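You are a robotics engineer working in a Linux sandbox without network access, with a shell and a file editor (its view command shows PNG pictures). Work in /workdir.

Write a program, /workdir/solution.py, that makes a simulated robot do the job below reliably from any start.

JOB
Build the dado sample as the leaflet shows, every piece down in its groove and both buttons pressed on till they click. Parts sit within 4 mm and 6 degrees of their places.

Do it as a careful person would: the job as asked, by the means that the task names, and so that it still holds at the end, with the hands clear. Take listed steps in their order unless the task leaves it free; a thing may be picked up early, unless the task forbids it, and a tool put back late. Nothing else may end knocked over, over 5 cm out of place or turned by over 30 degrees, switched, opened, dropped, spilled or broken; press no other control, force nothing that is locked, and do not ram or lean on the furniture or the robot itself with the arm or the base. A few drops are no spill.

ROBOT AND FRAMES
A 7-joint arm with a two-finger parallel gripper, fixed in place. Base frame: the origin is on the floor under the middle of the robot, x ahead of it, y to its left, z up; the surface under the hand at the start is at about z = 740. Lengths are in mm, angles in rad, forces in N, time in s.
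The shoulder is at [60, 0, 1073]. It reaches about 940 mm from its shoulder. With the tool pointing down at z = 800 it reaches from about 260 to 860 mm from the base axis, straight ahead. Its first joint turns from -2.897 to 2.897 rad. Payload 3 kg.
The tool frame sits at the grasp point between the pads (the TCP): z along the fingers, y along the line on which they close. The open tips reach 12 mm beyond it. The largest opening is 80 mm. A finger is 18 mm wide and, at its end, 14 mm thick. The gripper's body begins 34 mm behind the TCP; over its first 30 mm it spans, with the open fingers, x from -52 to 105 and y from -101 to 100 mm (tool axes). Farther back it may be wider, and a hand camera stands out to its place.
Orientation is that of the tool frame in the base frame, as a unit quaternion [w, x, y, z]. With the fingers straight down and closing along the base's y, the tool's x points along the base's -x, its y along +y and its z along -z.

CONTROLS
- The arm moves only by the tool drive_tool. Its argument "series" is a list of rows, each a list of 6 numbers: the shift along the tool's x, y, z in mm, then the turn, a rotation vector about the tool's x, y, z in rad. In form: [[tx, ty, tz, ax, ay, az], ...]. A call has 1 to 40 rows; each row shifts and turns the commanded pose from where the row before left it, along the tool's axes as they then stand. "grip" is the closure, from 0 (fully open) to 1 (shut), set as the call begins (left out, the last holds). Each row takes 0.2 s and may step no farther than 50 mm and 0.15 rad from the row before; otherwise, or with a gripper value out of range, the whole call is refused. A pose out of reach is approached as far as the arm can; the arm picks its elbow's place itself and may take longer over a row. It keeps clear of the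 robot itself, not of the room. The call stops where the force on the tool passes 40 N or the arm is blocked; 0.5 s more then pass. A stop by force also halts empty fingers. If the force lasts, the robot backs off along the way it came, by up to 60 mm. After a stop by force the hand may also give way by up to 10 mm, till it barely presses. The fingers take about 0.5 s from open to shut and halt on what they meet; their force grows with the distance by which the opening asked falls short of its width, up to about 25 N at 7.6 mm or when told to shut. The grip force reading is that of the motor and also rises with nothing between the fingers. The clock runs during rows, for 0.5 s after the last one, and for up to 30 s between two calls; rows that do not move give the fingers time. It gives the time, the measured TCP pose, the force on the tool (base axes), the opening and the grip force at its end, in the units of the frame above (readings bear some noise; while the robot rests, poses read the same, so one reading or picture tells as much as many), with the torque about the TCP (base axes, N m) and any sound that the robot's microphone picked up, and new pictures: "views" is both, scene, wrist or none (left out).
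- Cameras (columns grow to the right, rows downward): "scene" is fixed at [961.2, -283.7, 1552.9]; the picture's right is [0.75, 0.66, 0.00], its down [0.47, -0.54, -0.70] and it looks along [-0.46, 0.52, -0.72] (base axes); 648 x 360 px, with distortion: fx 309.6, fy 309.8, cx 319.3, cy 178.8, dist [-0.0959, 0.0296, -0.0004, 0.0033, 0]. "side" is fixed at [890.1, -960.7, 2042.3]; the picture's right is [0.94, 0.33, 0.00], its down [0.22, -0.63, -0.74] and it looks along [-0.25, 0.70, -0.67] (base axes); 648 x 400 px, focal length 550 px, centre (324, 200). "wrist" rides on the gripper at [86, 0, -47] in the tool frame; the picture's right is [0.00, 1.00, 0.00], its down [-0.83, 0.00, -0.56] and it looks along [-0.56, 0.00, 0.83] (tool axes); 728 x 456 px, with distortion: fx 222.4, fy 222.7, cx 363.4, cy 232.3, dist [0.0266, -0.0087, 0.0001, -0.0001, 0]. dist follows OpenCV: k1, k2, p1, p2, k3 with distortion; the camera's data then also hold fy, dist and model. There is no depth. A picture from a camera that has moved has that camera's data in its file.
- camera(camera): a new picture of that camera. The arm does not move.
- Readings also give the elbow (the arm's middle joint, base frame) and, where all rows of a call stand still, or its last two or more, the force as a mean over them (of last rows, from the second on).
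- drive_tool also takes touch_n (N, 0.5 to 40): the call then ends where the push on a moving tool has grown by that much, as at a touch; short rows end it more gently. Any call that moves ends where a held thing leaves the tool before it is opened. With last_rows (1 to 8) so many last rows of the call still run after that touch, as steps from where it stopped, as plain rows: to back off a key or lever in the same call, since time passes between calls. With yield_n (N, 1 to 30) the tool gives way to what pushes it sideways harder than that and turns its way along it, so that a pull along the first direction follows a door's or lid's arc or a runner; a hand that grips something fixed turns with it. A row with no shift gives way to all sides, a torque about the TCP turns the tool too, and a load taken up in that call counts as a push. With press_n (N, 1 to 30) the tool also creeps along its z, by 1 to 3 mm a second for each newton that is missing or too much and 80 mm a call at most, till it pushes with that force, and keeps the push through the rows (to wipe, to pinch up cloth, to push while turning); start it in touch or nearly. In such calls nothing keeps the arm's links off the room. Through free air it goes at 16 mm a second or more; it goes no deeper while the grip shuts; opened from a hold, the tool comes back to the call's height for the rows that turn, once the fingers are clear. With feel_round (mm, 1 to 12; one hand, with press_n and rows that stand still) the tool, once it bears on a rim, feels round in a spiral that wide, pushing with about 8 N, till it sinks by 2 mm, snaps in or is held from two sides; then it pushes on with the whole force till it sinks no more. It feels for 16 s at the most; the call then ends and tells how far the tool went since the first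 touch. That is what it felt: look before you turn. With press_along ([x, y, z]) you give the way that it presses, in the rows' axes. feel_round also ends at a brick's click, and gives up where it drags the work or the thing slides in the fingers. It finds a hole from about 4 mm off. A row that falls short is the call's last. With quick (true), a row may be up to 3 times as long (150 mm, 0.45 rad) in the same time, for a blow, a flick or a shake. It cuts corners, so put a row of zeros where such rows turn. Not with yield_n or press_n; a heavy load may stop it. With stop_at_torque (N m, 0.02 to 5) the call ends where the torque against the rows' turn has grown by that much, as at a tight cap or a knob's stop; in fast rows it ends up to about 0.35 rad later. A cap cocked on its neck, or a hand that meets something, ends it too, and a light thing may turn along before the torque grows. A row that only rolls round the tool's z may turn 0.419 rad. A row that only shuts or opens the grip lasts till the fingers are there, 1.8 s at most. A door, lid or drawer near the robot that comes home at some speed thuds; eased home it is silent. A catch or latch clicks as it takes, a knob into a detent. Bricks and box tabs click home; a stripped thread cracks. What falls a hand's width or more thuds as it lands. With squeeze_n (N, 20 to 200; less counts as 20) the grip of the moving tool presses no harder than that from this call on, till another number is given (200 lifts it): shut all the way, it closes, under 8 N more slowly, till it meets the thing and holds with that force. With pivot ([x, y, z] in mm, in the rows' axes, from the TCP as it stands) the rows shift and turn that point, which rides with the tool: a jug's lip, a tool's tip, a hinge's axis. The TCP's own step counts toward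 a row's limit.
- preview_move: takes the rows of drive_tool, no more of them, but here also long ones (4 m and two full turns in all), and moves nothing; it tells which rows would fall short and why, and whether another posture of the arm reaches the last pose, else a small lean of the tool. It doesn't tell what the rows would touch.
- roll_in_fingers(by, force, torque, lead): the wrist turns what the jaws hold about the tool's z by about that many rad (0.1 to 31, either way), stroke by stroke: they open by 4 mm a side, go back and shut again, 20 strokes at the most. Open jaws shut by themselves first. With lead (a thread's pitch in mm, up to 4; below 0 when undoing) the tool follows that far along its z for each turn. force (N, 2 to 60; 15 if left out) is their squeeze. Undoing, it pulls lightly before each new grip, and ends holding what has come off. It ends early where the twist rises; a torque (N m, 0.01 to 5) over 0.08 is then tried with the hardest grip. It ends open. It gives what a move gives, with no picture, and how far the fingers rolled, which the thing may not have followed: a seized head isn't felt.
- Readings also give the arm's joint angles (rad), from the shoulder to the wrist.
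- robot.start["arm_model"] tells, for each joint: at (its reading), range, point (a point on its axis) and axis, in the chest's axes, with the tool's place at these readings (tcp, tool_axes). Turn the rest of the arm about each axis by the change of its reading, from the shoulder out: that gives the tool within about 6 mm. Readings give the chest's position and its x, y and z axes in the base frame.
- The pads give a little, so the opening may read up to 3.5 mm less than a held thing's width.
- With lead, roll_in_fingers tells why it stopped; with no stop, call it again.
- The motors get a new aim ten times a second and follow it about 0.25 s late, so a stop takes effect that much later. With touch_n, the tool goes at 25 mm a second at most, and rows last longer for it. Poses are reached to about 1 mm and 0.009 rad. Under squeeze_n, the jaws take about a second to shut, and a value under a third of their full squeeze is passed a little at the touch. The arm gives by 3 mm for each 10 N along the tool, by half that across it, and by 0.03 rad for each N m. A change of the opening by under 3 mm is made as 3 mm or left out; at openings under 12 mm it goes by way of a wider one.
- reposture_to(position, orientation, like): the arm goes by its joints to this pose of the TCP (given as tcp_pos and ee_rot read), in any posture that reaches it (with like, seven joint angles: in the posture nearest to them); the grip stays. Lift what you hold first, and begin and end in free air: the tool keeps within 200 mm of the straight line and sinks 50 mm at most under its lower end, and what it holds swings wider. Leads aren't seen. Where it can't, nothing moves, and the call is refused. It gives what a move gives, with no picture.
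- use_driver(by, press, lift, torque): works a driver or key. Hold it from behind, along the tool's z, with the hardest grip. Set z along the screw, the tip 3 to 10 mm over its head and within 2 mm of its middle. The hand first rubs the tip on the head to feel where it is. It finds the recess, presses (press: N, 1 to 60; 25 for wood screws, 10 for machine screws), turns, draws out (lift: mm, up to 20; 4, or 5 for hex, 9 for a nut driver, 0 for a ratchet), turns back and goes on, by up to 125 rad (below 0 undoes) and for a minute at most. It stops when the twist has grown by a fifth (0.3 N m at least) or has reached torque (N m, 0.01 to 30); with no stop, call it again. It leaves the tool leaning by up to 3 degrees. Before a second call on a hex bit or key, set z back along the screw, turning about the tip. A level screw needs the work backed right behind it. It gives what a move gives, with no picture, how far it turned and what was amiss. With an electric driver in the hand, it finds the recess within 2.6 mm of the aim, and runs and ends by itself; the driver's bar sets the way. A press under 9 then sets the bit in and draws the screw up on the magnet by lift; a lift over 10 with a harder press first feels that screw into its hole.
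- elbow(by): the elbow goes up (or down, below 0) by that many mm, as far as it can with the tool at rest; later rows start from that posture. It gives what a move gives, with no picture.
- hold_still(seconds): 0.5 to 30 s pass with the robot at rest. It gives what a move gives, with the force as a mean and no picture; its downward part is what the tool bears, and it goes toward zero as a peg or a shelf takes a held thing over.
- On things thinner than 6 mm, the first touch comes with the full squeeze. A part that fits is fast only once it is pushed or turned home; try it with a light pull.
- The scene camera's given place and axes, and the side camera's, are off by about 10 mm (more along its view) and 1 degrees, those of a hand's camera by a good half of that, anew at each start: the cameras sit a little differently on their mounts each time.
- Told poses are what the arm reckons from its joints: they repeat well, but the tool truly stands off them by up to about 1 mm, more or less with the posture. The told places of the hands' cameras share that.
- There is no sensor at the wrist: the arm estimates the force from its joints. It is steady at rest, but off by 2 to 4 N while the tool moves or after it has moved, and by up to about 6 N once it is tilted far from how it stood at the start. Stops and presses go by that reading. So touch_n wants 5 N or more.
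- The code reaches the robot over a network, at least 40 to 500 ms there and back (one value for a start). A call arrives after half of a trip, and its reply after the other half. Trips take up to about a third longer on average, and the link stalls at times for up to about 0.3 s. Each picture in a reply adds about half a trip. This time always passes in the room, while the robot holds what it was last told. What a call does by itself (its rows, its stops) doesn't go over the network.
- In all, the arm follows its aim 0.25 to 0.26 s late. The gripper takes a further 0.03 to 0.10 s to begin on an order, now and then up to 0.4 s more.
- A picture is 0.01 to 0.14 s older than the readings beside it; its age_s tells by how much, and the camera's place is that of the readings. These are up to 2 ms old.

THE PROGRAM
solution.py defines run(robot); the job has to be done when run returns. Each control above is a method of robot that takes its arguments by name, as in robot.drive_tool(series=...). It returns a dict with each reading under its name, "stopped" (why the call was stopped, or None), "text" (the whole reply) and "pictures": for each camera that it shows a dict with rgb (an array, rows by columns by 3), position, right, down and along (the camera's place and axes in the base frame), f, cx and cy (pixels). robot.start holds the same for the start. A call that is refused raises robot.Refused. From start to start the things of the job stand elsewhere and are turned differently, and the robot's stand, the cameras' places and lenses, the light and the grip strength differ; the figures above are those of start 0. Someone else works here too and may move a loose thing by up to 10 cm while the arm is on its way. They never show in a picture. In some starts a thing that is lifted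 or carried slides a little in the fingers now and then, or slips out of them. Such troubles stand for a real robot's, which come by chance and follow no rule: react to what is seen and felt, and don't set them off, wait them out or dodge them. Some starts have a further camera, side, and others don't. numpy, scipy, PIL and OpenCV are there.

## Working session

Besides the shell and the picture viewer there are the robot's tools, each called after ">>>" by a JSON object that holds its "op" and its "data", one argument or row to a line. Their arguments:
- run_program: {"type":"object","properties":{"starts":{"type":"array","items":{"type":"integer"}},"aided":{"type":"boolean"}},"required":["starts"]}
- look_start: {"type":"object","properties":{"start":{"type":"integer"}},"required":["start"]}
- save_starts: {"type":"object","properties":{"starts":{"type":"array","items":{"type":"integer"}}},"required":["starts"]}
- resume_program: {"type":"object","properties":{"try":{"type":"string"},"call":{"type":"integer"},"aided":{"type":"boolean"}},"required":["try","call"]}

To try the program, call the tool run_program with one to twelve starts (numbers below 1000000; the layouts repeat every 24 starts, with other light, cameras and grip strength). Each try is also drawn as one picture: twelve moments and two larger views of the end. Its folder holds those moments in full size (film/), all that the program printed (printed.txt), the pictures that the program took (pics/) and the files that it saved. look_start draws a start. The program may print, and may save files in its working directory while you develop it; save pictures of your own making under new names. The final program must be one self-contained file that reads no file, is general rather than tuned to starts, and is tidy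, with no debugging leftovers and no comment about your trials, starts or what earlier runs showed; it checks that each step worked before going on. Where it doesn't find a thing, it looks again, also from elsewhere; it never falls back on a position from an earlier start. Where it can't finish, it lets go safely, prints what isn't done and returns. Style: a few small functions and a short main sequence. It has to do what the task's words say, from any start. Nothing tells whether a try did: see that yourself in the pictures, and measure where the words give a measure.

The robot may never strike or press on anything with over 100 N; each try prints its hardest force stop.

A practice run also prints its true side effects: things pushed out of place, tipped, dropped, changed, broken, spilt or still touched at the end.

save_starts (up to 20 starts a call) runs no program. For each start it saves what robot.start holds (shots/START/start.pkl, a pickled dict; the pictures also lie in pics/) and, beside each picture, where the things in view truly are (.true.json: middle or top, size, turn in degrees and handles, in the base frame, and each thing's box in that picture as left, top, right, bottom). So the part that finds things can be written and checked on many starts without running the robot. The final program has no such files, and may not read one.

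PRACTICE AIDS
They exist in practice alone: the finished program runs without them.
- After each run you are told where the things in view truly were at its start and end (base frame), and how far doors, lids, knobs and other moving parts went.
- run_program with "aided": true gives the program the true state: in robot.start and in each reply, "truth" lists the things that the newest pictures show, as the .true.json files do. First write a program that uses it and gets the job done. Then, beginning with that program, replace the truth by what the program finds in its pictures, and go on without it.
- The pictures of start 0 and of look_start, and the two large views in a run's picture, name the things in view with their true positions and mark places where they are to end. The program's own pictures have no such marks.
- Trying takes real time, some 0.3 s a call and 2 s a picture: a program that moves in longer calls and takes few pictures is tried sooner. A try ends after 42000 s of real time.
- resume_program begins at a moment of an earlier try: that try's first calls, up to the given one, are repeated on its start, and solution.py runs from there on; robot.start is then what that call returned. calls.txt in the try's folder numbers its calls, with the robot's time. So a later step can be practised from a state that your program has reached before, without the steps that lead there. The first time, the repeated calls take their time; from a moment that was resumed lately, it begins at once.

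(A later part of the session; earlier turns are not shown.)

```bash
cd /workdir; cat src/h_bench.py src/i_plan.py
```

```text
# ---------------------------------------------------------------- what is on the table

LIKELY, SURE = 1.5, 2.2


def lattice(span, pitch):
    """A level grid of points over (x0, x1, y0, y1)."""
    x, y = np.meshgrid(np.arange(span[0], span[1], pitch), np.arange(span[2], span[3], pitch))
    return np.stack([x, y, 0.0 * x], -1)


class Part:
    """A part with its pose, the pictures that show it there, and whether these were taken from close by."""

    def __init__(self, kind, pose=None):
        self.kind, self.pose, self.seated, self.pictures, self.checked = kind, pose, False, [], False

    @property
    def body(self):
        return self.kind.shape, self.pose

    @property
    def middle(self):
        return apply(self.pose, self.kind.shape.middle)

    @property
    def boxes(self):
        return self.kind.shape.bulk.at(self.pose).grown(6 * (self.kind is LEAFLET))


class Bench:
    """The kit, the leaflet and the parts, as far as they have been found."""

    def __init__(self, kit, pictures):
        self.kit, self.parts = kit, []
        board = apply(kit, lattice(BOARD_SPAN, 20).reshape(-1, 3))
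        colours = np.concatenate([sample(p.smooth, px[seen]) for p in pictures for px, seen in [p.project(board)]])
        self.board_colour = np.median(colours[colours.sum(1) > np.median(colours.sum(1))], 0)

    def loose(self, *but):
        return [p for p in self.parts if p.pose is not None and p.kind is not LEAFLET and not p.seated and p not in but]

    def solids(self, *but):
        """Colours and boxes of all that is known."""
        fixed = [("blue", Boxes.of([TABLE_SPAN])), ("board", BOARD.solid), ("wood", KIT.solid.take(KIT.solid.c[:, 2] > 0))]
        return [(colour, boxes.at(self.kit)) for colour, boxes in fixed] + [
            (p.kind.colour, p.boxes) for p in self.parts if p not in but and p.pose is not None]

    def boxes(self, *but):
        return Boxes.join(boxes for _, boxes in self.solids(*but))

    def spots(self, kind):
        """Points over which such a thing may be: the leaflet stands behind the board, and no part under it."""
        spots = lattice((*TABLE_SPAN[:2], 130, 400) if kind is LEAFLET else (*TABLE_SPAN[:3], 280), 6)
        spots = apply(self.kit, spots.reshape(-1, 3))
        for part in self.parts:
            if part.kind is LEAFLET and kind is not LEAFLET and part.pose is not None:
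                x, y, _ = apply(inv(part.pose @ frame(rot=LEAFLET.faces[0].T)), spots).T
                spots = spots[(np.abs(x) > 225) | (y < 0)]
        return spots


def ground(boxes, points):
    """The height of what lies under each point."""
    start, way = boxes.local(points * (1, 1, 0) + 2000 * Z), 1e-9 - boxes.R[:, 2]
    enter, leave = (-start / way - boxes.h / np.abs(way)).max(2), (-start / way + boxes.h / np.abs(way)).min(2)
    return np.where(enter < leave, 2000 - enter, TABLE_Z).max(1)


def ramp(value, zero, one):
    return np.clip((value - zero) / (one - zero), 0, 1)


def colour_classes(picture, board_colour):
    """How much each pixel looks like each colour, judged against the board's so that the light drops out."""
    r, g, b = np.moveaxis(np.log((picture.smooth + 8) / (board_colour + 8)).astype(np.float32), 2, 0)
    cool, light = b - r, (r + g + b) / 3
    green = g - r - cool / 3
    blue = ramp(cool - np.maximum(light, 0), 0.38, 0.48) * ramp(green, 0.2, 0.14)
    pale = ramp(np.abs(green), 0.09, 0.05) * (1 - blue) * ramp(light, -1.4, -1.0)
    return {"blue": blue, "paper": pale, "cream": pale, "white": pale * ramp(cool, 0.1, 0.25) * ramp(light, -0.6, -0.3),
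            "green": np.maximum(ramp(green, 0.04, 0.1) * ramp(light, 0.1, -0.2) * (1 - blue),
                                ramp(green, -0.03, 0.04) * ramp(light, -0.8, -1.1)),
            "red": ramp(green, -0.05, -0.1) * ramp(light, -0.2, -0.5)}


def edge_field(picture, mask):
    """Edge strength with the doubled angle of the edge's normal within a mask, spread over a few pixels."""
    dx, dy = (cv2.Sobel(picture.smooth, cv2.CV_32F, *order) / 8 for order in ((1, 0), (0, 1)))
    field = np.dstack([(dx * dx - dy * dy).sum(2), (2 * dx * dy).sum(2)])
    faint = (0.05 * picture.smooth.mean(2) + 3) ** 2
    return cv2.GaussianBlur(field * (mask / (np.linalg.norm(field, axis=2) + faint))[..., None], (0, 0), 1.5)


def straight_edges(picture, mask):
    """The eye and the rays through both ends of each straight edge that lies mostly within the mask."""
    lines = cv2.createLineSegmentDetector().detect(cv2.cvtColor(picture.rgb, cv2.COLOR_RGB2GRAY))[0]
    ends = np.zeros((1, 2, 2)) if lines is None else lines.reshape(-1, 2, 2).astype(float)
    along = np.einsum("kj,nji->nki", np.linspace((0.9, 0.1), (0.1, 0.9), 7), ends)
    rows = np.concatenate([np.tile(picture.pose[:3, 3], (len(ends), 1, 1)), picture.rays(ends)], 1)
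    return rows[sample(mask.astype(np.float32), along).mean(1) > 0.6]


class Clues:
    """What some pictures say for and against a part standing somewhere, beside all that is known."""

    def __init__(self, bench, part, pictures):
        self.shape, self.pictures, self.views, self.lines = part.kind.shape, pictures, [], []
        solids, colour = bench.solids(part), part.kind.colour
        for picture in pictures:
            depth, number = picture.render(Boxes.join([boxes for _, boxes in solids] + [picture.blockers]))
            names = np.array([name for name, boxes in solids for _ in boxes.c] + ["?"] * (len(picture.blockers.c) + 1))
            classes, printed = colour_classes(picture, bench.board_colour), (names == "paper")[number // 3]
            alike = np.isin(names, ("?", colour, "wood") + ("board",) * (colour == "cream"))[number // 3]
            merit = np.where(alike, 0.2 + 0.5 * classes["white"] * (colour == "cream"), 1)
            plain = (ndimage.maximum_filter(number, 4) == ndimage.minimum_filter(number, 4)) & ~printed
            merit = (classes[colour] * (1 + merit) - 1).astype(np.float32)
            self.views.append((picture, depth * ~printed, merit, edge_field(picture, plain)))
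            self.lines.append(straight_edges(picture, plain & (number >= 0) & ndimage.maximum_filter(classes[colour] > 0.5, 5)))
        self.rng = np.random.default_rng(len(pictures))
        inside = self.rng.uniform(self.shape.low, self.shape.high, (2000, 3))
        self.inside = inside[self.shape.bulk.depth(inside) < -0.5][:32]
        odds = self.shape.crease * (np.abs(self.shape.ways) @ self.shape.size) ** -0.4
        self.rim = self.rng.choice(len(odds), 90, p=odds / odds.sum())

    @staticmethod
    def _in_sight(picture, depth, points):
        px, seen = picture.project(points)
        column, row = np.moveaxis(px.astype(int) * seen[..., None], -1, 0)
        to_eye = picture.pose[:3, 3].astype(points.dtype) - points
        return px, seen & (np.einsum("...i,...i", to_eye, to_eye) < (depth[row, column] + 3) ** 2), to_eye

    def colour(self, points):
        """From -1 (the wrong colour in all pictures, or in none of them) to 1 for each point."""
        total, count = 0, 0
        for picture, depth, merit, _ in self.views:
            px, seen, _ = self._in_sight(picture, depth, points)
            total, count = total + seen * sample(merit, px), count + seen
        return np.where(count > 0, total / (0.8 * count + 0.2 * len(self.views)), -1)

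    def edges(self, R, middles, rim):
        """How well these edge points lie on edges that nothing known accounts for."""
        shape, total, count = self.shape, 0, 0
        offsets, ways, *faces = ((v[rim] @ R.transpose(0, 2, 1)).astype(np.float32) for v in (
            shape.points - shape.middle, shape.ways, shape.face_a, shape.face_b))
        points = offsets + middles[:, None].astype(np.float32)
        for picture, depth, _, field in self.views:
            px, seen, to_eye = self._in_sight(picture, depth, points)
            seen &= np.maximum(*(np.einsum("...i,...i", face, to_eye) for face in faces)) > 0
            (u, v), (c, s) = (np.moveaxis(a, 2, 0) for a in (picture.project(points + ways)[0] - px, sample(field, px)))
            total += (seen * (c * (v * v - u * u) - 2 * s * u * v) / (u * u + v * v + 1e-6)).mean(1)
            count += seen.mean(1)
        return total / (0.8 * count + 0.12 * len(self.views))

    def score(self, R, middles, share=1.0):
        """How well the part would fit with these turns and middles, judged by a share of its points."""
        inside = (self.inside[:int(32 * share)] - self.shape.middle) @ R.transpose(0, 2, 1) + middles[:, None]
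        return self.colour(inside.astype(np.float32)).mean(1) + 3 * self.edges(R, middles, self.rim[:int(90 * share)])


def yawed(angles, R):
    return Rotation.from_rotvec(np.outer(angles, Z)).as_matrix() @ R


def guesses_by_colour(bench, part, clues, spots, count):
    """Random resting poses (turns and middles) over those spots where the part's colour is seen."""
    faces, under = np.array(part.kind.faces), ground(bench.boxes(part), spots)
    middles = np.concatenate([np.c_[spots[:, :2], under + height] for height in np.abs(faces[:, 2]) @ part.kind.shape.size / 2])
    odds = np.exp(5 * clues.colour(middles))
    drawn = clues.rng.choice(len(middles), count, p=odds / odds.sum())
    return yawed(clues.rng.uniform(0, 2 * np.pi, count), faces[drawn // len(spots)]), middles[drawn]


def guesses_by_lines(bench, part, clues, spots, count):
    """Random resting poses over the spots that put one of the part's edges on a straight edge in a picture."""
    shape, rng, lines = part.kind.shape, clues.rng, np.concatenate(clues.lines)
    if not len(lines):
        return np.zeros((0, 3, 3)), np.zeros((0, 3))
    odds = np.linalg.norm(lines[:, 1] - lines[:, 2], axis=1) ** 1.5
    eye, first, last = lines[rng.choice(len(lines), count, p=odds / odds.sum())].transpose(1, 0, 2)
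    R, k = rng.choice(part.kind.faces, count), rng.choice(np.flatnonzero(shape.crease), count)
    way, normal = np.einsum("nij,nj->ni", R, shape.ways[k]), np.cross(first, last)
    yaw = np.arctan2(normal[:, 0], -normal[:, 1]) - np.arctan2(way[:, 1], way[:, 0]) + np.pi * rng.integers(2, size=count)
    R = yawed(np.where(np.abs(way[:, 2]) < 0.9, yaw, rng.uniform(0, 2 * np.pi, count)), R)
    offset = np.einsum("nij,nj->ni", R, shape.points[k] - shape.middle)
    z = bench.kit[2, 3] - BOARD_THICK * rng.integers(2, size=count) + np.abs(R[:, 2]) @ shape.size / 2
    ray = first + (last - first) * rng.uniform(0, 1, (count, 1))
    middles = eye + ray * ((z + offset[:, 2] - eye[:, 2]) / ray[:, 2])[:, None] - offset
    over = cKDTree(spots[:, :2]).query(middles[:, :2], distance_upper_bound=10)[0] < 10
    return R[over], middles[over]


def candidates(bench, part, clues, spots):
    """The likeliest poses of a part that rests over one of the spots, bred from random ones."""
    shape, rng = part.kind.shape, clues.rng
    R, middles = map(np.concatenate, zip(guesses_by_colour(bench, part, clues, spots, 12000),
                                         guesses_by_lines(bench, part, clues, spots, 24000)))
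    unlikely = (part.kind is LEAFLET) * (R[:, :, 0] @ bench.kit[:3, 0] < 0.85)
    best = np.argsort(9 * unlikely - clues.score(R, middles, 0.2))[:2000]
    R, middles = R[best], middles[best]
    score, size = clues.score(R, middles), shape.size / 2
    for keep, step in ((150, 4), (80, 3), (60, 3), (40, 2), (30, 1.5), (20, 1)):
        parents = np.repeat(fittest(middles, score, keep), 8)
        turn = rng.normal(0, step / np.sqrt((size ** 2).sum() - size ** 2), (len(parents), 3))
        shift = R[parents] @ rng.normal(0, step * (0.5 + size / 50), (len(parents), 3))[..., None]
        young = R[parents] @ Rotation.from_rotvec(turn).as_matrix(), middles[parents] + shift[..., 0] * (1, 1, 0.6)
        R, middles = np.concatenate([R, young[0]]), np.concatenate([middles, young[1]])
        score = np.r_[score, clues.score(*young)]
    return [frame(middles[k], R[k]) @ frame(-shape.middle) for k in fittest(middles, score, 4, 1)]


def fittest(middles, score, count, crowd=8):
    """The best, but no more than a crowd of them close together."""
    chosen = []
    for k in np.argsort(-score):
        if (np.abs(middles[chosen] - middles[k]).max(1) < 25).sum() < crowd:
            chosen.append(k)
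        if len(chosen) == count:
            break
    return chosen


def levelled(shape, faces, pose, boxes):
    """The nearest pose in which the shape rests flat on the boxes, or None if that is far off."""
    up = max((face[2] for face in faces), key=lambda up: up @ pose[2, :3])
    lean, middle = np.cross(pose[:3, :3] @ up, Z), apply(pose, shape.middle)
    lean *= np.arcsin(np.linalg.norm(lean)) / (np.linalg.norm(lean) + 1e-9)
    flat = frame(middle, lean) @ frame(rot=pose[:3, :3]) @ frame(-shape.middle)
    drop = apply(flat, shape.corners)[:, 2].min() - ground(boxes, middle[None])[0]
    return shifted(flat, -drop * Z) if np.linalg.norm(lean) * shape.size.min() < 9 and abs(drop) < 7 else None


def shown(shape, pose, pictures, hiders):
    """How well the shape's edges show in the pictures: about 0.2 by chance and 0.6 where it is."""
    weights = support([(shape, pose)], pictures, hiders)
    return weights.sum() / (len(weights) + 30)


def fitted(bench, part, pose, pictures, reaches):
    """How well the part shows once laid on the pictures' edges, and its pose then: flat, if that does about as well."""
    shape, hiders = part.kind.shape, bench.boxes(part)

    def laid(pose, spread):
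        pose = align([(shape, pose)], pictures, hiders, frame(apply(pose, shape.middle)), spread, reaches) @ pose
        return shown(shape, pose, pictures, hiders), pose
    merit, free = laid(pose, (5, 5, 5, 0.1, 0.1, 0.1))
    uneven = np.ptp(ground(hiders, apply(free, shape.corners))) > 1
    flats = [levelled(shape, part.kind.faces, T, hiders) for T in (pose, free)]
    fits = [laid(flat, (5, 5, 0.2, 2e-4, 2e-4, 0.1)) for flat in flats if flat is not None]
    return max([((0.9 if uneven else 0.75) * merit, free), *fits], key=lambda fit: fit[0])


def ways_round(bench, part, pose, pictures):
    """The best of the fits of the part turned each way in which it fills about the same room; upright, if in doubt."""
    fits = [fitted(bench, part, pose @ flip, pictures, (5, 3, 2, 1.5)) for flip in part.kind.flips]
    return max(fits, key=lambda fit: fit[0] * (1.1 if fit[1][2, 2] > 0.9 else 1))


def judged(bench, part, pose, clues):
    """How sure it is that the part is near this pose (about 1 for a chance likeness, 3 for the part), and its best pose."""
    shape = part.kind.shape
    slides = np.outer(np.linspace(-0.4, 0.4, 81), shape.size * (shape.size == shape.size.max()))
    pose = fitted(bench, part, pose, clues.pictures, (8, 6, 4, 3, 2))[1]
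    scores = clues.score(np.tile(pose[:3, :3], (len(slides), 1, 1)), apply(pose, shape.middle + slides))
    merit, pose = ways_round(bench, part, pose @ frame(slides[scores.argmax()]), clues.pictures)
    overlap = min(0, 2 + shape.bulk.at(pose).gap(bench.boxes(part)))
    return clues.score(pose[None, :3, :3], apply(pose, shape.middle[None]))[0] + 2 * merit + 0.2 * overlap, pose


def search(bench, part, pictures, spots, rounds):
    """How sure the part's likeliest pose is, and that pose: where it is thought to be, or else over one of the spots."""
    clues = Clues(bench, part, pictures)
    found = [] if part.pose is None else [judged(bench, part, part.pose, clues)]
    for _ in range(rounds):
        if any(sure > SURE for sure, _ in found) or not len(spots):
            break
        for pose in candidates(bench, part, clues, spots):
            found.append(judged(bench, part, pose, clues))
            spots = spots[np.abs(spots - apply(pose, part.kind.shape.middle))[:, :2].max(1) > 25]
    return max(found, key=lambda one: one[0])


# ---------------------------------------------------------------- how to get a part to a place

PAD_AHEAD = 3.0
LEANS = (0, 10, 20, 35, 45, 55, 70, 80)
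FINGER_GAPS = (10.0, 6.0, 4.0, 2.5)
ROBOT_FOOT = Boxes.of([(-150, 200, -150, 150, 0, 1250)])
WORK_ROOM = Boxes.of(both_ends((25, 290, -200, -55, -20, 200)))
Hold = namedtuple("Hold", "tool width cost")  # the tool's pose in the part's frame and the width between the pads
Effort = namedtuple("Effort", "cost blockers room", defaults=([], NOTHING))
Move = namedtuple("Move", "like hold place last blockers room")


@functools.cache
def holds_of(kind):
    shape, found = kind.shape, []
    for axis in np.flatnonzero(shape.size < 60)[:1 if kind.round else 3]:
        spots = [(shape.middle[k],) if k == axis else values for k, values in enumerate(kind.spots)]
        for ranked, side, quarter, angle in itertools.product(itertools.product(*map(enumerate, spots)), (1, -1), range(4), LEANS):
            (ranks, spot), y, z = zip(*ranked), side * np.eye(3)[axis], np.eye(3)[axis - 1]
            tool = frame(spot, np.c_[np.cross(y, z), y, z]) @ turned(Y, 90 * quarter + angle) @ frame(-PAD_AHEAD * Z)
            end_in_sight = abs(spot[0]) < 20 or min(spot[0] * tool[0, [0, 2]]) > -1
            if end_in_sight and PALM.at(tool).gap(shape.bulk) > 2.5:
                found.append(Hold(tool, shape.size[axis], 0.1 * sum(ranks)))
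    return found


def room_for(tool, width, obstacles):
    """The widest opening that leaves the fingers as much room outside as inside, and the hand's clearance then."""
    gaps = [hand_boxes(width + 2 * gap).at(tool).gap(obstacles, 12) for gap in FINGER_GAPS]
    best = np.argmax(np.minimum(gaps, FINGER_GAPS) + 0.01 * np.array(gaps))
    return width + 2 * FINGER_GAPS[best], gaps[best]


def rests_for(bench, part, keep_clear):
    """Poses in which the part can be put down for a while, on flat ground and out of the way, each with a cost."""
    shape, pitch, rests = part.kind.shape, 8, []
    grid = apply(bench.kit, lattice((-540, 540, -270, 70), pitch))
    spots, level = grid.reshape(-1, 3), bench.kit[2, 3] + 1
    spots[:, 2] = ground(Boxes.join([bench.boxes(part), keep_clear]), spots)
    cost = np.maximum(130 - pitch * ndimage.distance_transform_edt(grid[..., 2] < level + 50), 0).ravel() / 60
    cost += np.maximum(np.abs(np.linalg.norm(spots[:, :2], axis=1) - 540) - 100, 0) / 100
    cost += 1.5 * (WORK_ROOM.at(bench.kit).depth(spots) < 0) + np.where(spots[:, 2] < level, 0, np.inf)
    shelf = [(0, apply(p.pose, (x, -2, 18))) for p in bench.parts for x in (-70, 70)
             if p.kind is CHAIR_RAIL and p.seated and part.kind is BUTTON]
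    for face, yaw in itertools.product(part.kind.faces, range(0, 360, 30)):
        R, lift = turned(Z, yaw)[:3, :3] @ face, np.abs(face[2]) @ shape.size / 2
        footprint = (np.abs(lattice((-200, 201, -200, 201), pitch) @ R) < shape.size / 2 + 12).all(2).astype(np.uint8)
        flat = cv2.morphologyEx(grid[..., 2], cv2.MORPH_GRADIENT, footprint, borderValue=0).ravel() < 1
        free = np.flatnonzero(flat & np.isfinite(cost))
        for price, spot in [(cost[k], spots[k]) for k in free[fittest(spots[free] / 4, -cost[free], 4, 1)]] + shelf:
            rests.append((frame(spot + lift * Z, bench.kit[:3, :3] @ R) @ frame(-shape.middle), price))
    return rests


def cheapest_way(cost, first, last):
    """The cheapest chain (place, hold), (next place, same hold), ... of up to four moves from a first place to a last."""
    reach, trail = [np.where(first, 0, np.inf)], []
    for _ in range(4):
        picked = reach[-1][:, None] + cost
        placed = picked.min(0) + cost + 3
        trail.append((picked.argmin(0), placed.argmin(1)))
        reach.append(placed.min(1))
    totals = np.where(last, reach[1:], np.inf)
    moves, place = np.unravel_index(totals.argmin(), totals.shape)
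    way = []
    for origin, hold in trail[moves::-1] if np.isfinite(totals.min()) else ():
        way = [(origin[hold[place]], hold[place]), (place, hold[place])] + way
        place = origin[hold[place]]
    return way


class Planner:
    """Finds how to bring a part to one of some goals, by way of rests and with loose parts moved aside if need be."""

    def __init__(self, joints, bench, part, movable):
        self.joints, self.bench, self.part, self.holds = joints, bench, part, holds_of(part.kind)
        self.movable = {other: other.boxes.grown(2.5 * (other.kind.shape.size[2] > 55)) for other in movable}
        self.fixed = Boxes.join([bench.boxes(part, *movable), ROBOT_FOOT])

    def leanings(self, place):
        """For each hold, how far the hand leans and the part's weight twists it; infinite where it is under the table."""
        tools = place @ np.array([hold.tool for hold in self.holds])
        lowest = (tools[:, 2, :3] @ hand_boxes(30).corners().T).min(1) + tools[:, 2, 3]
        lean, tilt = np.arccos(np.clip(-tools[:, 2, 2], -1, 1)), np.abs(tools[:, 2, 1])
        lever = np.linalg.norm((tools[:, :3, 3] - apply(place, self.part.kind.shape.middle))[:, :2], axis=1)
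        return np.where(((lowest > TABLE_Z) | (tilt > 0.1)) & (lean < 1.6) & (tilt < 0.65),
                        lean + 2 * tilt + lever / 40 + [hold.cost for hold in self.holds], np.inf)

    def effort(self, place, hold):
        """How awkward this hold is there (infinite: can't be done), the loose parts in its way, and the room it takes."""
        tool = place @ hold.tool
        if room_for(tool, hold.width, self.fixed)[1] < 1.2:
            return Effort(np.inf)
        low = self.joints.posture(tool)
        strain = np.inf if low is None else max(map(self.joints.strain, (low, self.joints.posture(shifted(tool, 120 * Z)))))
        if strain > 2 or self.joints.links(low).gap(self.fixed) < 10:
            return Effort(np.inf)
        room = Boxes.join([hand_boxes(hold.width + 2 * FINGER_GAPS[-1]).at(tool).grown(0.5), self.joints.links(low).grown(8)])
        blockers = [other for other, boxes in self.movable.items() if room.gap(boxes) < 0]
        staying = Boxes.join([self.fixed, *(boxes for other, boxes in self.movable.items() if other not in blockers)])
        tight = max(0, 3 / (room_for(tool, hold.width, staying)[1] + 0.5) - 0.5)
        return Effort(tight + max(0, strain - 0.25) + 4 * len(blockers), blockers, room)

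    def first_move(self, goals, rests):
        """The first move of the best way, if there is one, given (pose, cost) of the goals and of the rests."""
        alike, known = self.part.kind.alike, {}
        places, prices = zip(*[(self.part.pose @ like, 0) for like in alike], *goals, *rests)
        cost = np.array([self.leanings(place) + price for place, price in zip(places, prices)])
        index = np.arange(len(places)) - len(alike)
        while len(known) < 6000:
            way = cheapest_way(cost, index < 0, (index >= 0) & (index < len(goals)))
            for place, hold in sorted(set(way) - set(known)):
                known[place, hold] = self.effort(places[place], self.holds[hold])
                cost[place, hold] += known[place, hold].cost
                if known[place, hold].cost:
                    break
            else:
                efforts = [known[stop] for stop in way]
                return way and Move(alike[way[0][0]], self.holds[way[0][1]], places[way[1][0]], len(way) == 2,
                                    sum((e.blockers for e in efforts), []), Boxes.join(e.room for e in efforts))

    def rest_for(self, hold, rests):
        """The best of the rests that can be reached with this hold, if any."""
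        self.holds = [hold]
        rests = sorted(((self.leanings(place)[0] + price, place) for place, price in rests), key=lambda rest: rest[0])
        return next((place for cost, place in rests if cost < np.inf and self.effort(place, hold).cost < np.inf), None)
```

```bash
cd /workdir; cat build.sh devlog.py tmain.py ed.py lib.py rec.py sh.py t8.py
```

```text
#!/bin/bash
# usage: build.sh main.py [more.py]  -> solution.py
cd /workdir; cat src/a_geom.py src/b_shapes.py src/b2_kit.py src/b3_parts.py src/c_arm.py src/e_vision.py src/f_find.py src/g_arm.py $(ls src/h_*.py src/i_*.py src/j_*.py 2>/dev/null) "$@" > solution.py; python -m py_compile solution.py


import pickle, time
np.set_printoptions(suppress=True, precision=1, linewidth=250)
import builtins, io
RECORD, T0, TEXT = [], time.time(), io.StringIO()


def print(*a, **k):
    builtins.print(*a, file=TEXT)
    if 'file' not in k:
        builtins.print(*a)


def delta(A, B):
    e = inv(A) @ B
    return '[%.1f %.1f %.1f|%.0f %.0f %.0f]' % (*e[:3, 3], *rotvec(e) * 1000)


def where(b, kind, T):
    T = inv(b.bench.kit) @ T
    return '@(%.0f,%.0f,%.0f) tilt %.0f yaw %.0f' % (*apply(T, kind.shape.middle), np.degrees(np.arccos(np.clip(T[2, 2], -1, 1))), bearing_of(T[:3, 0]))


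def plan_words(b, part, m):
    a, c, o = part.pose @ m.like @ m.hold.tool, m.place @ m.hold.tool, b.bench.boxes(part)
    la, lc = (np.degrees(np.arccos(np.clip(-T[2, 2], -1, 1))) * np.sign(T[2, 0] + 1e-3) for T in (a, c))
    return 'lean %.0f/%.0f gap %.1f/%.1f at %s w%.0f' % (la, lc, room_for(a, m.hold.width, o)[1], room_for(c, m.hold.width, o)[1], m.hold.tool[:3, 3].round(), m.hold.width) + (
        '' if m.last else ' VIA') + ' ' + where(b, part.kind, m.place) + (' BLOCKED by ' + ','.join(p.kind.name[:4] for p in m.blockers) if m.blockers else '')


def snapshot(b):
    return dict(kit=b.bench.kit, board=b.bench.board_colour, parts=[(p.kind.name, p.pose, p.seated) for p in b.bench.parts], mount=b.arm.mount,
                drift=b.arm.drift, grasp=b.grasp, held=b.bench.parts.index(b.held) if b.held else None, q=b.arm.reply['joint angles'], t=b.arm.reply['t'])


def LOG(b, tag, picture, part, *words):
    for p in [] if picture is None else picture if isinstance(picture, list) else [picture]:
        d = {k: v for k, v in p.__dict__.items() if k not in ('smooth', 'blockers', 'rgb')}
        d['blockers'] = (p.blockers.c, p.blockers.R, p.blockers.h)
        d['png'] = cv2.imencode('.png', p.rgb)[1].tobytes()
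        RECORD.append(dict(tag=tag, picture=d, part=b.bench.parts.index(part) if part else None, **snapshot(b)))
    print('%4.0f %4.0f' % (time.time() - T0, b.arm.reply['t']), '#%d' % (len(RECORD) - 1) if picture is not None else '  ', tag, part.kind.name[:5] if part else '', *words, file=TEXT)


def SAVE():
    pickle.dump(RECORD, open('rec.pkl', 'wb'))
    open('log.txt', 'w').write(TEXT.getvalue())


def run(robot):
    builder = Builder(robot)
    try:
        builder.take_stock()
        for n, step in enumerate(STEPS):
            if not builder.fit(*step):
                print('RESULT failed at', n, step[0].name)
                break
        else:
            print('RESULT done')
    finally:
        SAVE()
def sub(f,a,b):
    f='/workdir/src/'+f if not f.startswith('/') else f
    s=open(f).read();assert s.count(a)==1,(f,s.count(a),a);open(f,'w').write(s.replace(a,b))
def cut(f,a,b,new):
    """replace from the start of a up to the start of b (None: the end)"""
    f='/workdir/src/'+f if not f.startswith('/') else f
    s=open(f).read();assert s.count(a)==1,(f,s.count(a),a);i=s.index(a);j=len(s) if b is None else s.index(b,i+1);open(f,'w').write(s[:i]+new+s[j:])
import pickle,glob,json,time,sys,os
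from mont import mont
for n in ['a_geom','b_shapes','b2_kit','b3_parts','c_arm','e_vision','f_find','g_arm','h_bench','i_plan','j_work']:
    if os.path.exists(f'/workdir/src/{n}.py'): exec(compile(open(f'/workdir/src/{n}.py').read(),f'src/{n}.py','exec'))
np.set_printoptions(suppress=True,precision=2,linewidth=200)
def load(run): return pickle.load(open(glob.glob(f'/workdir/runs/{run}/log.pkl')[0],'rb'))
def survey(s): return load(f'00[89]_start{s}')
def tcp(r):
    q=r['ee_rot']; return frame(r['tcp_pos'],Rotation.from_quat([*q[1:],q[0]]).as_matrix())
def wpics(log):
    out=[]
    for r in log:
        if 'wrist' not in r['pictures']: continue
        out.append(Picture(r['pictures']['wrist'],tcp(r),r['gripper_width']))
    return out
def truth(s):
    th={}
    for f in glob.glob(f'/workdir/shots/{s}/pics/*.true.json'):
        for t in json.load(open(f))['things']: th[(t['name'],tuple(t['centre']))]=t
    return list(th.values())
def truekit(s):
    t=[t for t in truth(s) if t['name']=='skirting board'][0]
    return frame((*t['centre'][:2],752),np.radians(t['yaw'])*Z)@frame((0,92,0))
def overlay(p,things,box=None,s=2,hiders=None):
    x0,y0,x1,y1=box or (0,0,*p.size)
    im=cv2.resize(p.rgb[y0:y1,x0:x1,::-1],None,fx=s,fy=s,interpolation=cv2.INTER_CUBIC)
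    if things:
        e=Edges(p,things,hiders or NOTHING)
        for q in p.project(e.points)[0]:
            cv2.circle(im,tuple((((q-(x0,y0)+.5)*s-.5)*16).astype(int)),10,(255,0,255),-1,cv2.LINE_AA,4)
    return im
def around(p,pt,w=60,h=None):
    h=h or w
    c=p.project(np.array([pt]))[0][0].astype(int)
    x0=int(np.clip(c[0]-w,0,p.size[0]-2*w));y0=int(np.clip(c[1]-h,0,p.size[1]-2*h))
    return (x0,y0,x0+2*w,y0+2*h)
def rect(p,T,r1,r2,s,grid=10,gamma=1):
    a=np.arange(r1[0],r1[1],1/s);b=np.arange(r2[1],r2[0],-1/s)
    A,B=np.meshgrid(a,b)
    uv=p.project(apply(T,np.stack([A,B,0*A],-1)))[0].astype(np.float32)
    im=cv2.remap(np.ascontiguousarray(p.rgb[:,:,::-1]),uv,None,cv2.INTER_CUBIC)
    im=np.clip(255*(im/255.)**gamma,0,255).astype(np.uint8)
    if grid:
      for x in np.arange(np.ceil(r1[0]/grid)*grid,r1[1],grid):
        cv2.putText(im,'%g'%x,(int((x-r1[0])*s)-10,12),0,.4,(255,0,255))
        for y in np.arange(np.ceil(r2[0]/grid)*grid,r2[1],grid):
            cv2.circle(im,(int(round((x-r1[0])*s)),int(round((r2[1]-y)*s))),1,(255,0,255),-1)
      for y in np.arange(np.ceil(r2[0]/grid)*grid,r2[1],grid): cv2.putText(im,'%g'%y,(0,int((r2[1]-y)*s)+4),0,.4,(255,0,255))
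    return im
def calibrated(s):
    f=f'/workdir/cache/cal{s}.pkl'
    log=survey(s);P=wpics(log)
    if os.path.exists(f): m,K=pickle.load(open(f,'rb'))
    else:
        K0,_=spot_board(P)
        R=[calibrate(P,K0@frame((0,d,0))) for d in (-15,0,15)]
        m,K,_=max(R,key=lambda r:r[2]); pickle.dump((m,K),open(f,'wb'))
    for p in P: p.pose=p.pose@m
    return P,m,K
exec(open('/workdir/devlog.py').read().replace('def LOG','def LOG0').replace('def print','def print0'));np.set_printoptions(precision=2)
def LOG(*a): pass
from lib import *
KINDS={k.name:k for k in (LEAFLET,CHAIR_RAIL,SKIRTING,TOP_RAIL,SHOE,POST,PLINTH,BUTTON,BEADBOARD)}
def records(run): return pickle.load(open(glob.glob(f'/workdir/runs/{run}*/rec.pkl')[0],'rb'))
def unpack(r):
    p=Picture.__new__(Picture);d=dict(r['picture']);p.rgb=cv2.imdecode(np.frombuffer(d.pop('png'),np.uint8),1);p.blockers=Boxes(*d.pop('blockers'));p.__dict__.update(d)
    p.smooth=cv2.GaussianBlur(p.rgb.astype(np.float32),(0,0),.6)
    b=Bench.__new__(Bench);b.kit,b.board_colour=r['kit'],r['board'];b.parts=[]
    for n,T,s in r['parts']: b.parts.append(Part(KINDS[n],T));b.parts[-1].seated=s
    return p,b,(b.parts[r['part']] if r['part'] is not None else None)
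def show(r,box=None,s=1,what='all'):
    p,b,part=unpack(r)
    things={'all':[(KIT,b.kit)]+[q.body for q in b.parts if q.pose is not None],'part':[(KIT,b.kit)]+([part.body] if part and part.pose is not None else []),'none':None}[what]
    return overlay(p,things,box,s,b.boxes(part).grown(-.3))
def revive(run,n):
    """an offline Builder at record n"""
    r=records(run)[n];p,b,part=unpack(r);s=int(glob.glob(f'/workdir/runs/{run}*')[0].split('start')[1].split('_')[0])
    st=survey(s%24)[0]
    if os.path.exists(f'/workdir/shots/{s}/start.pkl'): st=pickle.load(open(f'/workdir/shots/{s}/start.pkl','rb'))
    B=Builder.__new__(Builder);B.bench=b;B.arm=Arm(type('R',(),dict(start=st)));B.arm.mount,B.arm.drift=r['mount'],r['drift']
    T=inv(r['drift'])@p.tool;x,y,z,w=Rotation.from_matrix(T[:3,:3]).as_quat()
    B.arm.reply=dict(tcp_pos=T[:3,3],ee_rot=[w,x,y,z],gripper_width=80,t=0,stopped=None);B.arm.reply['joint angles']=r['q']
    B.grasp=r['grasp'];B.held=None if r['held'] is None else b.parts[r['held']]
    return B,part,p
if __name__=='__main__':
    R=records(sys.argv[1]);a=sys.argv
    box=eval(a[5]) if len(a)>5 else None
    mont([show(R[int(i)],box,float(a[3]) if len(a)>3 else 1,a[4] if len(a)>4 else 'all') for i in a[2].split(',')],cols=int(a[6]) if len(a)>6 else min(2,len(a[2].split(','))))
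from rec import *
# sh.py run:idx[:what] ...   optional env S (scale), W (half window round the part)
ims=[]
for a in sys.argv[1:]:
    run,i,*w=a.split(':');r=records(run)[int(i)];p,b,part=unpack(r);W=int(os.environ.get('W',0))
    box=around(p,part.middle,W) if W else None
    if w and w[0]=='all': im=show(r,box,float(os.environ.get('S',1)),'all')
    else: im=overlay(p,None if w else [part.body],box,float(os.environ.get('S',1)),b.boxes(part).grown(-.3))
    cv2.putText(im,a,(4,14),0,.5,(0,255,255));ims.append(im)
mont(ims,cols=int(os.environ.get('C',2)))
from lib import *
from t7 import setup
KINDS={k.name:k for k in (LEAFLET,CHAIR_RAIL,SKIRTING,TOP_RAIL,SHOE,POST,PLINTH,BUTTON,BEADBOARD)}
def world(s):
    P,K,b=setup(s);b.parts=[]
    for n,T in pickle.load(open(f'cache/parts{s}.pkl','rb')):
        if n=='plinth block' and T[2,2]<-.9: T=T@PLINTH.flips[1]
        if n=='button' and abs(T[2,2])>.7 or n=='button' and s in (13,17):
            mid=apply(T,BUTTON.shape.middle);T=frame(mid,X*np.pi*(T[2,2]<.5))@frame(-BUTTON.shape.middle);T=shifted(T,Z*(ground(b.boxes(),mid[None])[0]+8.65-mid[2]))
        elif n=='button': continue
        b.parts.append(Part(KINDS[n],T))
    return P,K,b
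def bring(J,b,p,goals,clear,pinned,out):
    for _ in range(8):
        pl=Planner(J,b,p,b.loose(p,*pinned));m=pl.first_move(goals,rests_for(b,p,clear))
        if not m: out.append('NONE %s %s'%(p.kind.name,apply(inv(b.kit),p.middle).round()));return False
        if m.blockers:
            q=m.blockers[0];keep=Boxes.join([clear,m.room.grown(15)])
            gs=[r for r in rests_for(b,q,keep) if r[0][2,:3]@q.pose[2,:3]>.8]
            r=bring(J,b,q,gs,keep,pinned+[p],out)
            if not r: return False
            continue
        a=p.pose@m.like@m.hold.tool;c=m.place@m.hold.tool;o=b.boxes(p)
        la,lc=(np.degrees(np.arccos(-T[2,2]))*np.sign(T[2,0]+1e-3) for T in (a,c));ga,gc=(room_for(T,m.hold.width,o)[1] for T in (a,c))
        if abs(la)>20 or abs(lc)>20 or not m.last or pinned or min(ga,gc)<2 and p.kind not in (SHOE,SKIRTING): out.append('P'*len(pinned)+'%s %.0f/%.0f g%.0f/%.0f'%(p.kind.name[:3],la,lc,ga,gc)+('' if m.last and not pinned else '@%d,%d'%tuple(apply(inv(b.kit),apply(m.place,p.kind.shape.middle))[:2])))
        p.pose=m.place
        if m.last: return True
if __name__=='__main__':
  for s in map(int,sys.argv[1:]):
    P,K,b=world(s); J=Kinematics(survey(s)[0]);out=[];t0=time.time()
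    for kind,g,_ in STEPS:
        goal=K@frame(g)
        if kind is BUTTON: goal=shifted(goal,4*Z)
        c=[p for p in b.loose() if p.kind is kind]
        if not c: continue
        p=min(c,key=lambda p:np.linalg.norm(p.middle-goal[:3,3]))
        bring(J,b,p,[(goal@l,0) for l in kind.alike],NOTHING,[],out)
        p.pose,p.seated=goal,True
    print('==',s,'|'.join(out),round(time.time()-t0),flush=True)
```

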